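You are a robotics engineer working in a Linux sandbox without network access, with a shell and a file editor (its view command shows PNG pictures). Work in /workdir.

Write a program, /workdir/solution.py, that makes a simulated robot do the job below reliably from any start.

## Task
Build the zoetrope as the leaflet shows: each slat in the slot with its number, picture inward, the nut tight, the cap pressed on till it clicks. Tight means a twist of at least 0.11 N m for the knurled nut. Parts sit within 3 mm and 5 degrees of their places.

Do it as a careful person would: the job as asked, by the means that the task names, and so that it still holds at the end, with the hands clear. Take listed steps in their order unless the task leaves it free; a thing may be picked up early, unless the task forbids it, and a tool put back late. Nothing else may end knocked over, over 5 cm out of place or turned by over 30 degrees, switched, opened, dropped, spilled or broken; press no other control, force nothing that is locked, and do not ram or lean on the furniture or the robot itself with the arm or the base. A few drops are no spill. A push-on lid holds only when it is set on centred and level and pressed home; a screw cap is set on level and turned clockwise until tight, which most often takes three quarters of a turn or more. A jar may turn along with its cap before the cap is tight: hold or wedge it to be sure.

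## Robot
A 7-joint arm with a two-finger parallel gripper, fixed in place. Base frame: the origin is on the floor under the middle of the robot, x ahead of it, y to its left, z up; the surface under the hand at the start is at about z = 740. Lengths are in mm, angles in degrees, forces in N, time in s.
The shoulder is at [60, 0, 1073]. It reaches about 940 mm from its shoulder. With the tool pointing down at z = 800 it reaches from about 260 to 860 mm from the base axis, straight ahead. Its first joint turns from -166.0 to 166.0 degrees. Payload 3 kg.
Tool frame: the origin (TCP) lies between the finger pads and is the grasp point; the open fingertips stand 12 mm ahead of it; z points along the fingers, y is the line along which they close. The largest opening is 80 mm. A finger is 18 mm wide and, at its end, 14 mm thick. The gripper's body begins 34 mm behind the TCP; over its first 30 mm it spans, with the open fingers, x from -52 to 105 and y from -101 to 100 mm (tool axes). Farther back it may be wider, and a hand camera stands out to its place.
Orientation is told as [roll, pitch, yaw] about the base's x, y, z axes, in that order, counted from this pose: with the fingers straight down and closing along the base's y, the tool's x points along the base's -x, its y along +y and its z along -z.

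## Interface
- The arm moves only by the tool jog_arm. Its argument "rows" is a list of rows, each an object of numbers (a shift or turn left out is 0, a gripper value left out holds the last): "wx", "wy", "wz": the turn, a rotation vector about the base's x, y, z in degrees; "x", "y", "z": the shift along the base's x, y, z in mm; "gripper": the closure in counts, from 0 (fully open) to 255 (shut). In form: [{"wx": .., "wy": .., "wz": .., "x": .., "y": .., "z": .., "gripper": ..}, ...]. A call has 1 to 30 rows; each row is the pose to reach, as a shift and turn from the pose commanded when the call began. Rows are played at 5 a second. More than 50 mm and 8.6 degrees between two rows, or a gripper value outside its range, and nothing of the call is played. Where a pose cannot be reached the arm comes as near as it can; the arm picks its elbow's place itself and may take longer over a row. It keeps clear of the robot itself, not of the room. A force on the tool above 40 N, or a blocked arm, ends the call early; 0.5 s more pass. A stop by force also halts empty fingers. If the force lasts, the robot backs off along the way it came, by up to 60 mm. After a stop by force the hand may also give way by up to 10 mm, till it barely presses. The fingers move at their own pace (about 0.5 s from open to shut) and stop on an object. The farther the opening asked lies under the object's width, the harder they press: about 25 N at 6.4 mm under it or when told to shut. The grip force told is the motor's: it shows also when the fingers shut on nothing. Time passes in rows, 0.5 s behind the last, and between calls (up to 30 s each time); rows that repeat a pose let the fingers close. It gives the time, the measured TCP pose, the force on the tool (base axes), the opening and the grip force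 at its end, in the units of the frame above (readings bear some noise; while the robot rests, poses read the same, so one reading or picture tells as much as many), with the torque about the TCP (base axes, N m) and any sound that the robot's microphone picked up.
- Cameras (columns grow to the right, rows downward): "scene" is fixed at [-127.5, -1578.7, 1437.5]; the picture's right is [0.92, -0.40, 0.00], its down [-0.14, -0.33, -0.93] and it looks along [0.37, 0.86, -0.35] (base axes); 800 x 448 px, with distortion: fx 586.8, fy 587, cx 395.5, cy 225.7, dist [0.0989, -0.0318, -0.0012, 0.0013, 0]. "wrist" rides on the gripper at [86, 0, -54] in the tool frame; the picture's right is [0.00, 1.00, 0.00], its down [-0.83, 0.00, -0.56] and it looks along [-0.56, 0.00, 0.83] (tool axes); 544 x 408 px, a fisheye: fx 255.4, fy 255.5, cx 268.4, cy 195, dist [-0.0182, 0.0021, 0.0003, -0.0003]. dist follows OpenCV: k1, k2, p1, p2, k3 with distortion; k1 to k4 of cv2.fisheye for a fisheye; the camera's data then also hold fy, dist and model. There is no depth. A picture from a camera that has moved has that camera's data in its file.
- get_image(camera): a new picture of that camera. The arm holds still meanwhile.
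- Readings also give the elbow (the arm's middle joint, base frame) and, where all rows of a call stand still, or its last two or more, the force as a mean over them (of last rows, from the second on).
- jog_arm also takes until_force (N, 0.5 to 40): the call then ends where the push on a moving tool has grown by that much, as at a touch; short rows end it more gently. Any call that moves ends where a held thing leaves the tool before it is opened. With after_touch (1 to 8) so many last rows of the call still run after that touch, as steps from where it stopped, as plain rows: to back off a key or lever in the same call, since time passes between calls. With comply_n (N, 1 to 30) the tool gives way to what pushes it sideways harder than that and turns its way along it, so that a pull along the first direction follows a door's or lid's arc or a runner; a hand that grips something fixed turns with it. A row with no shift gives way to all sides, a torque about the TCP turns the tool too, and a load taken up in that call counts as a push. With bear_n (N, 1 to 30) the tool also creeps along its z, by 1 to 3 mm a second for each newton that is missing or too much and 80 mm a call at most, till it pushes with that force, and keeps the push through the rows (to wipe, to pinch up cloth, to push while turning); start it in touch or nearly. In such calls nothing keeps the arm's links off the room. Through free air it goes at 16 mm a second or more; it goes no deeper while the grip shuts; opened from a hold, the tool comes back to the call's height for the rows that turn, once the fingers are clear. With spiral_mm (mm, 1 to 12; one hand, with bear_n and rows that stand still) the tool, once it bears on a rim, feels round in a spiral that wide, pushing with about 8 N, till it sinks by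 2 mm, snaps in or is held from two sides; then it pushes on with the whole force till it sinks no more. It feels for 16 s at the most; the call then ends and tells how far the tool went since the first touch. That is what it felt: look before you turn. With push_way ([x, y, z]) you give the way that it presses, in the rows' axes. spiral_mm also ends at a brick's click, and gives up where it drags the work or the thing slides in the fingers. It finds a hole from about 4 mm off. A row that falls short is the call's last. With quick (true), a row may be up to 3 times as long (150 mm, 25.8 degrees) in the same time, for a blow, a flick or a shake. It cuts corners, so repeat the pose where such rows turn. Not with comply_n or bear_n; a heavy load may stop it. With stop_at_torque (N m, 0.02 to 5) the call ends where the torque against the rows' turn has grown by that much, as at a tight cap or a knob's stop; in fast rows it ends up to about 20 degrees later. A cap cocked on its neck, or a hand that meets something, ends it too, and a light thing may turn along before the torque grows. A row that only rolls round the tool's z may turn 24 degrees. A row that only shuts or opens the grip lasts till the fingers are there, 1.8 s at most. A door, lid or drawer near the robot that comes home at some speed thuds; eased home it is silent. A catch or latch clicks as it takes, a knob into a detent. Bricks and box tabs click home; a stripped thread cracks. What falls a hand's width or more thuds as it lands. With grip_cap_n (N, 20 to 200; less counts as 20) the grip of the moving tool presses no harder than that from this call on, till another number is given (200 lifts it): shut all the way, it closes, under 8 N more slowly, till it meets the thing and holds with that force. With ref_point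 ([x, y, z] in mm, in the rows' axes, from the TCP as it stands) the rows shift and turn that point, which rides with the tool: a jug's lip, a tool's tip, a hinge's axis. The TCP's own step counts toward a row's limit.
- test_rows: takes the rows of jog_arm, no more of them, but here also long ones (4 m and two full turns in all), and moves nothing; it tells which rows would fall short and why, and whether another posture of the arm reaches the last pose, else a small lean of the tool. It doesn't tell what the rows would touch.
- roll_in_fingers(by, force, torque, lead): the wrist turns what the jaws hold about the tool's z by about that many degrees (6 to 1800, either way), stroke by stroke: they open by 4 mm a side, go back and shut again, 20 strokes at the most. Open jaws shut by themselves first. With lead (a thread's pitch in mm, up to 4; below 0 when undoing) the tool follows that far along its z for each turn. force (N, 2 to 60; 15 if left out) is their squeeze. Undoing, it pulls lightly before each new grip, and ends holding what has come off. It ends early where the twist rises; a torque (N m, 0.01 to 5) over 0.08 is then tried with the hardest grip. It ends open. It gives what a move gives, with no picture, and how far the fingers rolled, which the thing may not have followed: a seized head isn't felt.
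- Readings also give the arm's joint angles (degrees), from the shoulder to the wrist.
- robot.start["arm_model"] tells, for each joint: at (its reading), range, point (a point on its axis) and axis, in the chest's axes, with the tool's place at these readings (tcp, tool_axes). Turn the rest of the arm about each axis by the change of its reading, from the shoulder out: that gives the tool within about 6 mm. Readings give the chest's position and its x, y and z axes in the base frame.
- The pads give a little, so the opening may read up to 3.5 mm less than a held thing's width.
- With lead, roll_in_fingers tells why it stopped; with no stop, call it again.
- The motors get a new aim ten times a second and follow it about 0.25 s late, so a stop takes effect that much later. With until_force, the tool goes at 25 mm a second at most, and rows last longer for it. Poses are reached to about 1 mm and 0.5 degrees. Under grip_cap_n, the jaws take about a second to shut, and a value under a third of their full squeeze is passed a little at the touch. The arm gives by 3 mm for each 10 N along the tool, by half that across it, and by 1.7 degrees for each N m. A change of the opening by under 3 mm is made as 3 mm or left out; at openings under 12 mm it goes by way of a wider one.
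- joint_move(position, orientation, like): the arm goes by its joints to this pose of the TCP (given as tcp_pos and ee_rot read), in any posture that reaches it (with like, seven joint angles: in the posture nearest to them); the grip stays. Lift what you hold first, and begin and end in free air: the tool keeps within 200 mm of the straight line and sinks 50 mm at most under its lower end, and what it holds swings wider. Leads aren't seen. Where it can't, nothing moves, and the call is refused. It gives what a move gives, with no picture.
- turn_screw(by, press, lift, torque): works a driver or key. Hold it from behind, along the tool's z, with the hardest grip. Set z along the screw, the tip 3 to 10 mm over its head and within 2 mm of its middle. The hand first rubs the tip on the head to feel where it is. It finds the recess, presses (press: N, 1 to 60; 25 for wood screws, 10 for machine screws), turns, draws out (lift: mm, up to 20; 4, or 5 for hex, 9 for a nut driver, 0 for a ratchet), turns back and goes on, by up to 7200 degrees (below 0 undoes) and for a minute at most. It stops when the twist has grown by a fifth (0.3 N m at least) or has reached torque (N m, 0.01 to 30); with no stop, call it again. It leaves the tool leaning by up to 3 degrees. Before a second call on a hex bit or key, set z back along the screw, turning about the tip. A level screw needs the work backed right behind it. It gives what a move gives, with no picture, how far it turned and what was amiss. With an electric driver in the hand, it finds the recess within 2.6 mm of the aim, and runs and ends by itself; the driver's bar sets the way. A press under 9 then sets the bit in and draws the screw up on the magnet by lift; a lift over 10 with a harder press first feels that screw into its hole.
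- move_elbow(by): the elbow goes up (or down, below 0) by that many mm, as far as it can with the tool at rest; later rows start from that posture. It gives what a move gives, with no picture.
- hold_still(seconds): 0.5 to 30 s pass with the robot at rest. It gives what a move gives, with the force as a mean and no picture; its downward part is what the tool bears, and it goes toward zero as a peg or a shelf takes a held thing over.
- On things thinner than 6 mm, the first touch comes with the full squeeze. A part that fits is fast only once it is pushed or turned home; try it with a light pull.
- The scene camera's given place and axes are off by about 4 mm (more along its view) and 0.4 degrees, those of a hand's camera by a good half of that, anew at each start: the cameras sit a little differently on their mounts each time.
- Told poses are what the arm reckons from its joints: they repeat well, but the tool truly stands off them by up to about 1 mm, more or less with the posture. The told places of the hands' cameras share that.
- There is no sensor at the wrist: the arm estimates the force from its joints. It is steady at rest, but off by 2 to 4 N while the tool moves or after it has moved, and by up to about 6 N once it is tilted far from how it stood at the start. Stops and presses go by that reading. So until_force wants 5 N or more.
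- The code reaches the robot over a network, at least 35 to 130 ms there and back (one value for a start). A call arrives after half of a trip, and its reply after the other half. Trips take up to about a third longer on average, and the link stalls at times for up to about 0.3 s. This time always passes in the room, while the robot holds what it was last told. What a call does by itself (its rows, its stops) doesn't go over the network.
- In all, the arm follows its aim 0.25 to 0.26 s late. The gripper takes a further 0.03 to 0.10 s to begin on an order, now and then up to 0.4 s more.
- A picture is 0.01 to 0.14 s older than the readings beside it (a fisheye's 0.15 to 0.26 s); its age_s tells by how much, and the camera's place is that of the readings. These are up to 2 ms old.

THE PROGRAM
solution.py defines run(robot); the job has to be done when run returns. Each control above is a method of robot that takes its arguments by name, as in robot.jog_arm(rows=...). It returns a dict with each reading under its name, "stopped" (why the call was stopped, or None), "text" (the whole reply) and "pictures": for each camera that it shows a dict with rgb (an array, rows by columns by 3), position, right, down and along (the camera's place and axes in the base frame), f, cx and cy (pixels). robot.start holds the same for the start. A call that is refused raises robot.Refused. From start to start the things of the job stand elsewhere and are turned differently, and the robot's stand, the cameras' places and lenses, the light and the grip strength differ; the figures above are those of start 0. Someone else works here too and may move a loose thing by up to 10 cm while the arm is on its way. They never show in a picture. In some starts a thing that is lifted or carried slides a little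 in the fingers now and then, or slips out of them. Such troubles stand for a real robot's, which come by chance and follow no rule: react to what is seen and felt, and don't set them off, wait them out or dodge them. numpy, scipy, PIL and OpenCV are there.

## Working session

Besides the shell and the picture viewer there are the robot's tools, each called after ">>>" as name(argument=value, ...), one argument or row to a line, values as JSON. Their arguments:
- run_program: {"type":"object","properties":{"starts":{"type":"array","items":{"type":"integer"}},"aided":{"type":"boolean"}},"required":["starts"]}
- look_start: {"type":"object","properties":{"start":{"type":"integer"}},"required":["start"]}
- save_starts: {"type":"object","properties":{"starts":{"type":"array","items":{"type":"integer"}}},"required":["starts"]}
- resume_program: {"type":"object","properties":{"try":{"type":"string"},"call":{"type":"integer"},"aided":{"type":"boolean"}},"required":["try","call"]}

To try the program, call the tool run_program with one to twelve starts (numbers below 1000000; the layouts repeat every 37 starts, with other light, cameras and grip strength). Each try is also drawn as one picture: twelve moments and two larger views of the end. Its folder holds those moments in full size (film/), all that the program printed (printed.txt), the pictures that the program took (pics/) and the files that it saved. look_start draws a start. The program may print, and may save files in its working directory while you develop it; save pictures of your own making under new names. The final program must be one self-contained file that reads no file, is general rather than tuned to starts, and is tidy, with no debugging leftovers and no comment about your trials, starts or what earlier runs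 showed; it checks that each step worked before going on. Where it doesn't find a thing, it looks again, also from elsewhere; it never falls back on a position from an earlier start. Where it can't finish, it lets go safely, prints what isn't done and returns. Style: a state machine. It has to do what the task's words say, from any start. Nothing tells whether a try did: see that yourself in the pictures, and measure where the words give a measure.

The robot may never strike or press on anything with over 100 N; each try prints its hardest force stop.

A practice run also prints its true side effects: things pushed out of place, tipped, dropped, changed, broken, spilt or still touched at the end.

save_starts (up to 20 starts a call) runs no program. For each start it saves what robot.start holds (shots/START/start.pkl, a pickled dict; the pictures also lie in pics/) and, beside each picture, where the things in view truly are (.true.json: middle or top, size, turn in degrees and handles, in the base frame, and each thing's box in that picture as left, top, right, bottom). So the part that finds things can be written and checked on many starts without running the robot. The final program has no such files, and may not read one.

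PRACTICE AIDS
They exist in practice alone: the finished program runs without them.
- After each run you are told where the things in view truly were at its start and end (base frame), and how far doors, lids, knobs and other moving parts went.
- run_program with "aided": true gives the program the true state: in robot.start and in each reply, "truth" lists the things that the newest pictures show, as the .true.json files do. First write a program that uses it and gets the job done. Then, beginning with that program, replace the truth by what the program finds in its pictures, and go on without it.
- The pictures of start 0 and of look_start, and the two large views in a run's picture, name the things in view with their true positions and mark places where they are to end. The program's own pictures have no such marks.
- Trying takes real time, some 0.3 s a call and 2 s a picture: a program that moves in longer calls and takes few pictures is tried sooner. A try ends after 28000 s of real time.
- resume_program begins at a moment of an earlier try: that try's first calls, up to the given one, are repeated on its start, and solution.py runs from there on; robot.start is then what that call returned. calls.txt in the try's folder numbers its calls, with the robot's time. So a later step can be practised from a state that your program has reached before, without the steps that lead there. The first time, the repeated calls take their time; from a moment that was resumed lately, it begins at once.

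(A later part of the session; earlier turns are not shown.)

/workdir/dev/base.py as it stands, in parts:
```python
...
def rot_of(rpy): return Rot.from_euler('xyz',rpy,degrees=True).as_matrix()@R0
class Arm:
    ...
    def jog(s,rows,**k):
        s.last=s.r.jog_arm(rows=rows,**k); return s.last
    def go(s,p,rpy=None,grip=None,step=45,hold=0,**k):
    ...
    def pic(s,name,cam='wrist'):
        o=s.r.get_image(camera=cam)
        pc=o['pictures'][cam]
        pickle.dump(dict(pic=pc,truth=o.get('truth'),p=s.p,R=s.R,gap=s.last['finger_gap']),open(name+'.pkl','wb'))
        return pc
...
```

View /workdir/tmp/a.png

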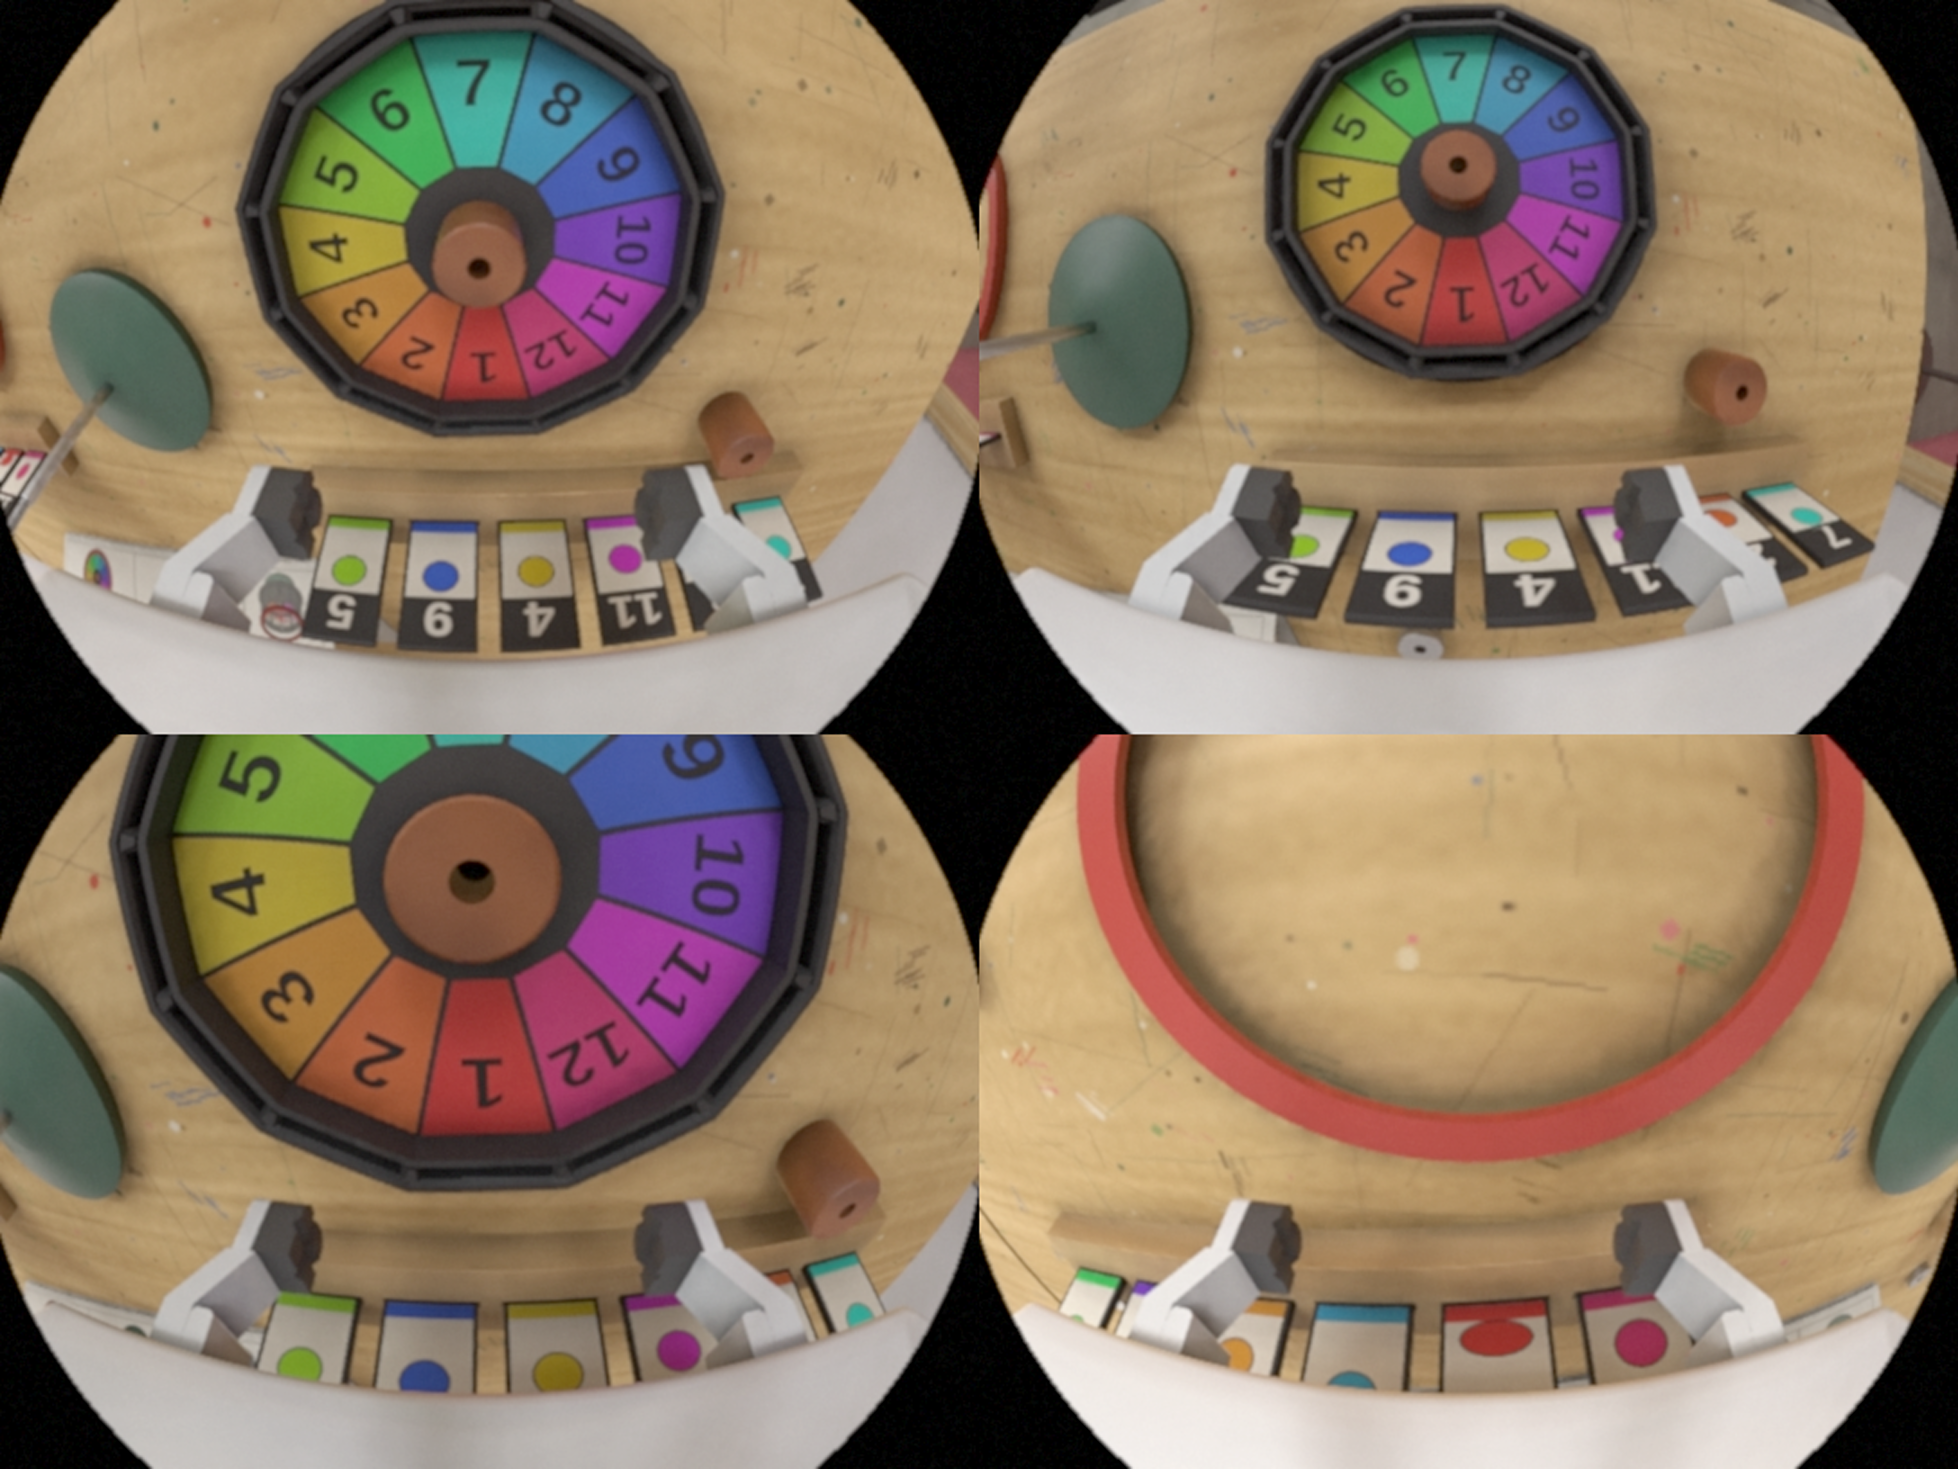

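View /workdir/tmp/b.png

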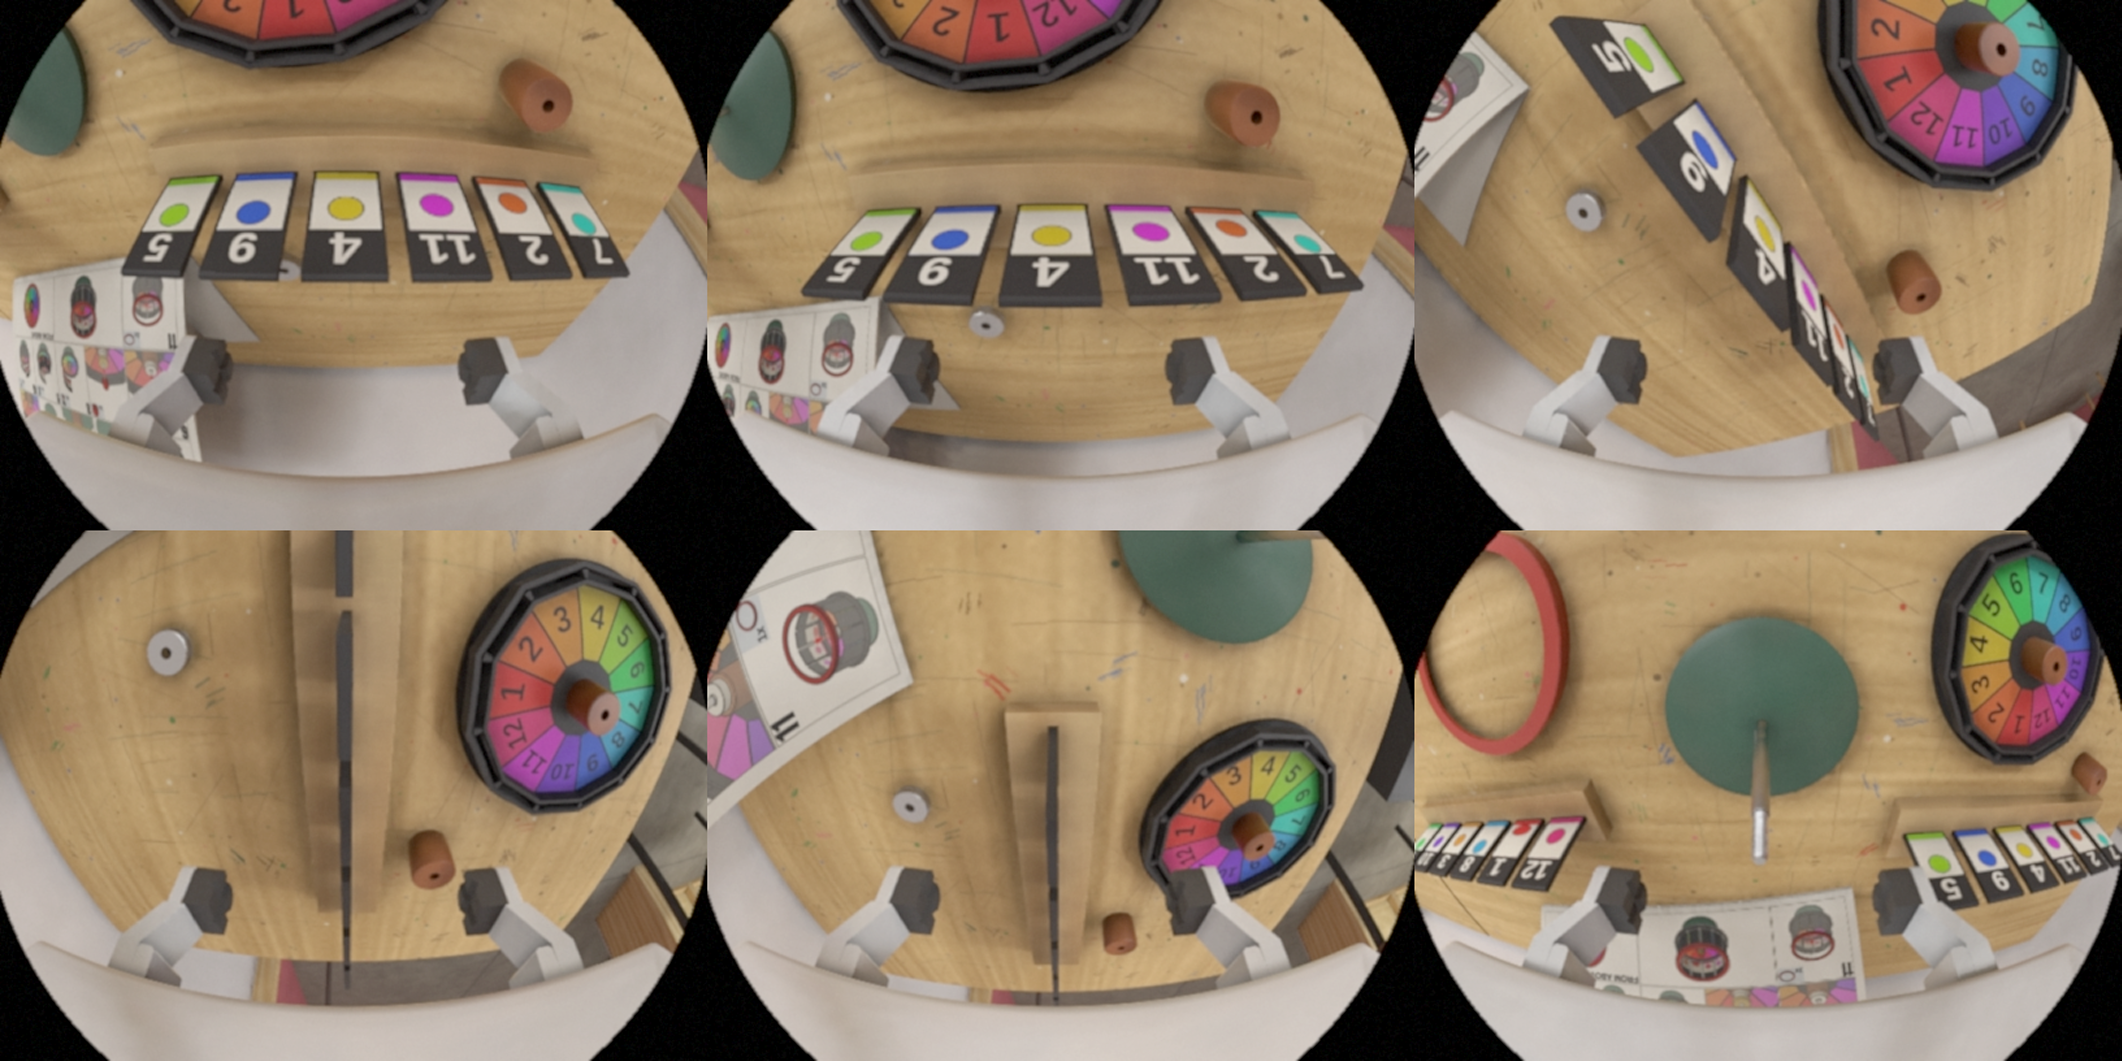

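View /workdir/tmp/c.png

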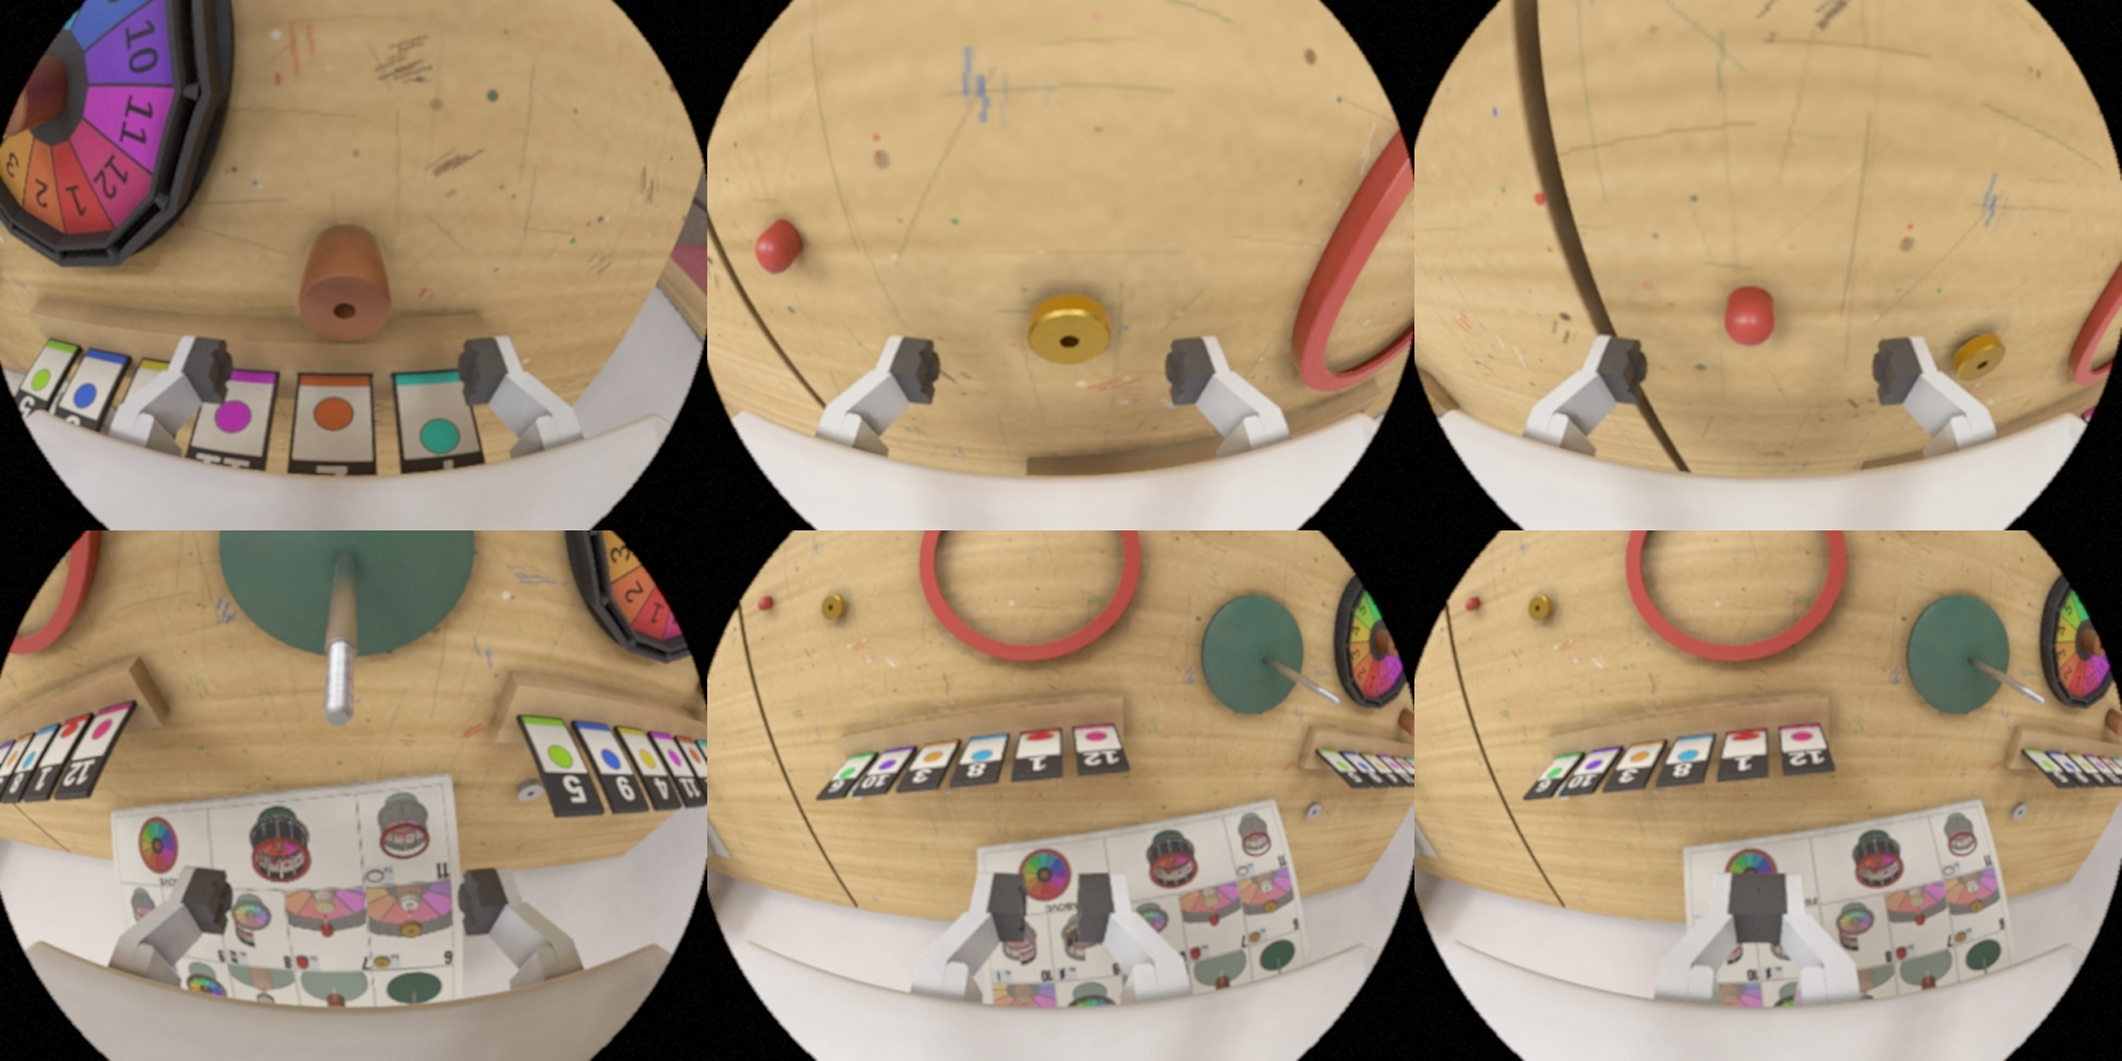

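```bash
cd /workdir; cat > dev/e3.py <<'E'
def polar_go(a,r,az,z,yaw,pitch=0,roll=0):
    p0=a.p; R0_=a.R
    r0=np.hypot(p0[0]-60,p0[1]); az0=np.degrees(np.arctan2(p0[1],p0[0]-60))
    y0=a.last['ee_rot'][2]
    while y0-az0>215: y0-=360
    while y0-az0<-145: y0+=360
    pi0=a.last['ee_rot'][1]; ro0=a.last['ee_rot'][0]
    n=int(np.ceil(max(1,(abs(np.radians(az-az0))*max(r,r0)+abs(r-r0)+abs(z-p0[2]))/45,(abs(yaw-y0)+abs(pitch-pi0)+abs(roll-ro0))/8)))
    P=[]
    for i in range(1,n+1):
        f=i/n; A=np.radians(az0+(az-az0)*f); rr=r0+(r-r0)*f
        P.append((np.array([60+rr*np.cos(A),rr*np.sin(A),p0[2]+(z-p0[2])*f]),rot_of([ro0+(roll-ro0)*f,pi0+(pitch-pi0)*f,y0+(yaw-y0)*f])))
    while P:
        Q=P[:18]; P=P[18:]
        if not P: Q=Q+[Q[-1]]*2
        rows=[]
        for p,R in Q:
            d=p-a.p; w=Rot.from_matrix(R@a.R.T).as_rotvec(degrees=True)
            rows.append(dict(zip(['x','y','z','wx','wy','wz'],map(float,[*d,*w]))))
        a.jog(rows)
def run(robot):
    a=Arm(robot)
    disk=[t for t in robot.start['truth'] if 'disk' in t['name']][0]['centre']
    a.go([a.p[0],a.p[1],1060])
    for i,az in enumerate([95,60,25,-10,-45]):
        polar_go(a,400,az,1060,az); a.pic('s%d'%i)
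    for i,az in enumerate([-50,-21,8,37,66,95]):
        polar_go(a,660,az,1060,az,20); a.pic('s%d'%(i+5))
    r=np.hypot(disk[0]-60,disk[1]); az=np.degrees(np.arctan2(disk[1],disk[0]-60))
    polar_go(a,r,az,1000,az)
    for i,(dy,z,pi) in enumerate([(-90,990,0),(-90,900,0),(0,900,0),(90,900,0),(180,900,0),(90,990,0),(0,930,25),(0,930,-20)]):
        polar_go(a,r+pi*3,az,z,az+dy,pi); a.pic('c%d'%i)
        if i in(1,4): print(a.last['joint angles'])
E
cat dev/base.py dev/e3.py > solution.py
```

```text
(no output)
```

>>> run_program(
  starts=[0,1,2,24],
  aided=true,
)

```text
start 0: the program ran to its end; ended at 63 s after 41 calls; force stops 0; side effects: none; picture: runs/006_start0/film.png
truly, at the start (base frame, mm): iron foot middle [463.0, 12.0, 809.0], turned 15.0 degrees; wooden column middle [498.0, 369.0, 758.0], turned -89.0 degrees; thrust bearing middle [677.0, 202.0, 745.0], turned 76.0 degrees; slotted drum disk middle [396.0, 229.0, 757.0], turned -88.0 degrees; nylon collar middle [635.0, -464.0, 744.0], turned -85.0 degrees; picture slat middle [554.0, -214.0, 794.0], turned -84.0 degrees; picture slat middle [565.0, 363.0, 794.0], turned -90.0 degrees; picture slat middle [564.0, -317.0, 794.0], turned -84.0 degrees; picture slat middle [565.0, 259.0, 794.0], turned -90.0 degrees; picture slat middle [565.0, 155.0, 794.0], turned -90.0 degrees; picture slat middle [575.0, -421.0, 794.0], turned -84.0 degrees; picture slat middle [565.0, 415.0, 794.0], turned -90.0 degrees; picture slat middle [559.0, -266.0, 794.0], turned -84.0 degrees; picture slat middle [565.0, 207.0, 794.0], turned -90.0 degrees; picture slat middle [570.0, -369.0, 794.0], turned -84.0 degrees; picture slat middle [565.0, 311.0, 794.0], turned -90.0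 degrees
truly, at the end (base frame, mm): iron foot middle [463.0, 12.0, 809.0], turned 15.0 degrees; wooden column middle [498.0, 369.0, 758.0], turned -89.0 degrees; thrust bearing middle [677.0, 202.0, 745.0], turned 76.0 degrees; slotted drum disk middle [396.0, 229.0, 757.0], turned -88.0 degrees; nylon collar middle [635.0, -464.0, 744.0], turned -85.0 degrees; picture slat middle [554.0, -214.0, 794.0], turned -84.0 degrees; picture slat middle [565.0, 363.0, 794.0], turned -90.0 degrees; picture slat middle [564.0, -317.0, 794.0], turned -84.0 degrees; picture slat middle [565.0, 259.0, 794.0], turned -90.0 degrees; picture slat middle [565.0, 155.0, 794.0], turned -90.0 degrees; picture slat middle [575.0, -421.0, 794.0], turned -84.0 degrees; picture slat middle [565.0, 415.0, 794.0], turned -90.0 degrees; picture slat middle [559.0, -266.0, 794.0], turned -84.0 degrees; picture slat middle [565.0, 207.0, 794.0], turned -90.0 degrees; picture slat middle [570.0, -369.0, 794.0], turned -84.0 degrees; picture slat middle [565.0, 311.0, 794.0], turned -90.0 degrees
[38.6, -5.5, -4.4, 154.9, -0.8, 30.7, 90.8]
[59.3, -5.9, -25.8, 154.9, -5.0, 30.4, -176.3]

start 1: the program ran to its end; ended at 60 s after 40 calls; force stops 0; side effects: none; picture: runs/006_start1/film.png
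truly, at the start (base frame, mm): iron foot middle [521.0, 531.0, 809.0], turned -23.0 degrees; wooden column middle [111.0, 690.0, 758.0], turned -171.0 degrees; thrust bearing middle [144.0, 753.0, 745.0], turned 97.0 degrees; slotted drum disk middle [250.0, 571.0, 757.0], turned -46.0 degrees; nylon collar middle [572.0, 408.0, 744.0], turned -16.0 degrees; picture slat middle [690.0, 385.0, 794.0], turned -46.0 degrees; picture slat middle [272.0, 800.0, 794.0], turned -36.0 degrees; picture slat middle [763.0, 310.0, 794.0], turned -46.0 degrees; picture slat middle [356.0, 739.0, 794.0], turned -36.0 degrees; picture slat middle [439.0, 677.0, 794.0], turned -36.0 degrees; picture slat middle [835.0, 236.0, 794.0], turned -46.0 degrees; picture slat middle [230.0, 831.0, 794.0], turned -36.0 degrees; picture slat middle [727.0, 348.0, 794.0], turned -46.0 degrees; picture slat middle [397.0, 708.0, 794.0], turned -36.0 degrees; picture slat middle [799.0, 273.0, 794.0], turned -46.0 degrees; picture slat middle [314.0, 769.0, 794.0], turned -36.0 degrees
truly, at the end (base frame, mm): iron foot middle [521.0, 531.0, 809.0], turned -23.0 degrees; wooden column middle [111.0, 690.0, 758.0], turned -171.0 degrees; thrust bearing middle [144.0, 753.0, 745.0], turned 97.0 degrees; slotted drum disk middle [250.0, 571.0, 757.0], turned -46.0 degrees; nylon collar middle [572.0, 408.0, 744.0], turned -16.0 degrees; picture slat middle [690.0, 385.0, 794.0], turned -46.0 degrees; picture slat middle [272.0, 800.0, 794.0], turned -36.0 degrees; picture slat middle [763.0, 310.0, 794.0], turned -46.0 degrees; picture slat middle [356.0, 739.0, 794.0], turned -36.0 degrees; picture slat middle [439.0, 677.0, 794.0], turned -36.0 degrees; picture slat middle [835.0,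 236.0, 794.0], turned -46.0 degrees; picture slat middle [230.0, 831.0, 794.0], turned -36.0 degrees; picture slat middle [727.0, 348.0, 794.0], turned -46.0 degrees; picture slat middle [397.0, 708.0, 794.0], turned -36.0 degrees; picture slat middle [799.0, 273.0, 794.0], turned -46.0 degrees; picture slat middle [314.0, 769.0, 794.0], turned -36.0 degrees
[91.2, 23.4, -20.3, 115.3, 11.3, 43.3, 82.4]
[48.8, 23.6, 23.5, 116.0, -13.7, 42.6, -171.1]

start 2: the program ran to its end; ended at 66 s after 42 calls; force stops 0; side effects: none; picture: runs/006_start2/film.png
truly, at the start (base frame, mm): iron foot middle [480.0, 50.0, 809.0], turned -90.0 degrees; wooden column middle [392.0, 553.0, 758.0], turned -172.0 degrees; thrust bearing middle [352.0, 435.0, 745.0], turned 73.0 degrees; slotted drum disk middle [417.0, 283.0, 757.0], turned 180.0 degrees; nylon collar middle [401.0, -423.0, 744.0], turned 161.0 degrees; picture slat middle [544.0, -190.0, 794.0], turned -91.0 degrees; picture slat middle [587.0, 397.0, 794.0], turned -93.0 degrees; picture slat middle [542.0, -294.0, 794.0], turned -91.0 degrees; picture slat middle [581.0, 293.0, 794.0], turned -93.0 degrees; picture slat middle [576.0, 189.0, 794.0], turned -93.0 degrees; picture slat middle [540.0, -398.0, 794.0], turned -91.0 degrees; picture slat middle [590.0, 449.0, 794.0], turned -93.0 degrees; picture slat middle [543.0, -242.0, 794.0], turned -91.0 degrees; picture slat middle [579.0, 241.0, 794.0], turned -93.0 degrees; picture slat middle [541.0, -346.0, 794.0], turned -91.0 degrees; picture slat middle [584.0, 345.0, 794.0], turned -93.0 degrees
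truly, at the end (base frame, mm): iron foot middle [480.0, 50.0, 809.0], turned -90.0 degrees; wooden column middle [392.0, 553.0, 758.0], turned -172.0 degrees; thrust bearing middle [352.0, 435.0, 745.0], turned 73.0 degrees; slotted drum disk middle [417.0, 283.0, 757.0], turned 180.0 degrees; picture slat middle [587.0, 397.0, 794.0], turned -93.0 degrees; picture slat middle [581.0, 293.0, 794.0], turned -93.0 degrees; picture slat middle [576.0, 189.0, 794.0], turned -93.0 degrees; picture slat middle [590.0, 449.0, 794.0], turned -93.0 degrees; picture slat middle [579.0, 241.0, 794.0], turned -93.0 degrees; picture slat middle [584.0, 345.0, 794.0], turned -93.0 degrees; rim hoop middle [366.0, -157.0, 747.0], turned -76.0 degrees; slat holder middle [583.0, 319.0, 749.0], turned -93.0 degrees; zoetrope leaflet middle [779.0, 132.0, 873.0], turned -102.0 degrees
[14.7, 1.8, 23.6, 145.9, -1.5, 32.4, 91.2]
[9.4, 1.9, 28.8, 145.8, -1.8, 32.5, -178.7]

start 24: the program ran to its end; ended at 66 s after 42 calls; force stops 0; side effects: none; picture: runs/006_start24/film.png
truly, at the start (base frame, mm): iron foot middle [644.0, -103.0, 809.0], turned 83.0 degrees; wooden column middle [869.0, 351.0, 758.0], turned 1.0 degrees; thrust bearing middle [608.0, 298.0, 745.0], turned 89.0 degrees; slotted drum disk middle [544.0, 139.0, 757.0], turned 7.0 degrees; nylon collar middle [621.0, -550.0, 744.0], turned -57.0 degrees; picture slat middle [739.0, -276.0, 794.0], turned -89.0 degrees; picture slat middle [723.0, 227.0, 794.0], turned -86.0 degrees; picture slat middle [740.0, -380.0, 794.0], turned -89.0 degrees; picture slat middle [729.0, 123.0, 794.0], turned -86.0 degrees; picture slat middle [736.0, 19.0, 794.0], turned -86.0 degrees;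 picture slat middle [741.0, -484.0, 794.0], turned -89.0 degrees; picture slat middle [720.0, 279.0, 794.0], turned -86.0 degrees; picture slat middle [740.0, -328.0, 794.0], turned -89.0 degrees; picture slat middle [733.0, 71.0, 794.0], turned -86.0 degrees; picture slat middle [741.0, -432.0, 794.0], turned -89.0 degrees; picture slat middle [726.0, 175.0, 794.0], turned -86.0 degrees
truly, at the end (base frame, mm): iron foot middle [644.0, -103.0, 809.0], turned 83.0 degrees; wooden column middle [869.0, 351.0, 758.0], turned 1.0 degrees; thrust bearing middle [608.0, 298.0, 745.0], turned 89.0 degrees; slotted drum disk middle [544.0, 139.0, 757.0], turned 7.0 degrees; picture slat middle [739.0, -276.0, 794.0], turned -89.0 degrees; picture slat middle [723.0, 227.0, 794.0], turned -86.0 degrees; picture slat middle [740.0, -380.0, 794.0], turned -89.0 degrees; picture slat middle [729.0, 123.0, 794.0], turned -86.0 degrees; picture slat middle [736.0, 19.0, 794.0], turned -86.0 degrees; picture slat middle [720.0, 279.0, 794.0], turned -86.0 degrees; picture slat middle [740.0, -328.0, 794.0], turned -89.0 degrees; picture slat middle [733.0, 71.0, 794.0], turned -86.0 degrees; picture slat middle [726.0, 175.0, 794.0], turned -86.0 degrees; picture slat middle [738.0, -224.0, 794.0], turned -89.0 degrees; rim hoop middle [584.0, -361.0, 747.0], turned 83.0 degrees; spindle cap middle [536.0, -191.0, 749.0], turned 64.0 degrees
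[18.7, 8.4, -2.6, 136.6, 0.4, 35.1, 89.7]
[-1.5, 8.7, 17.1, 136.6, -4.3, 35.0, -177.0]
```

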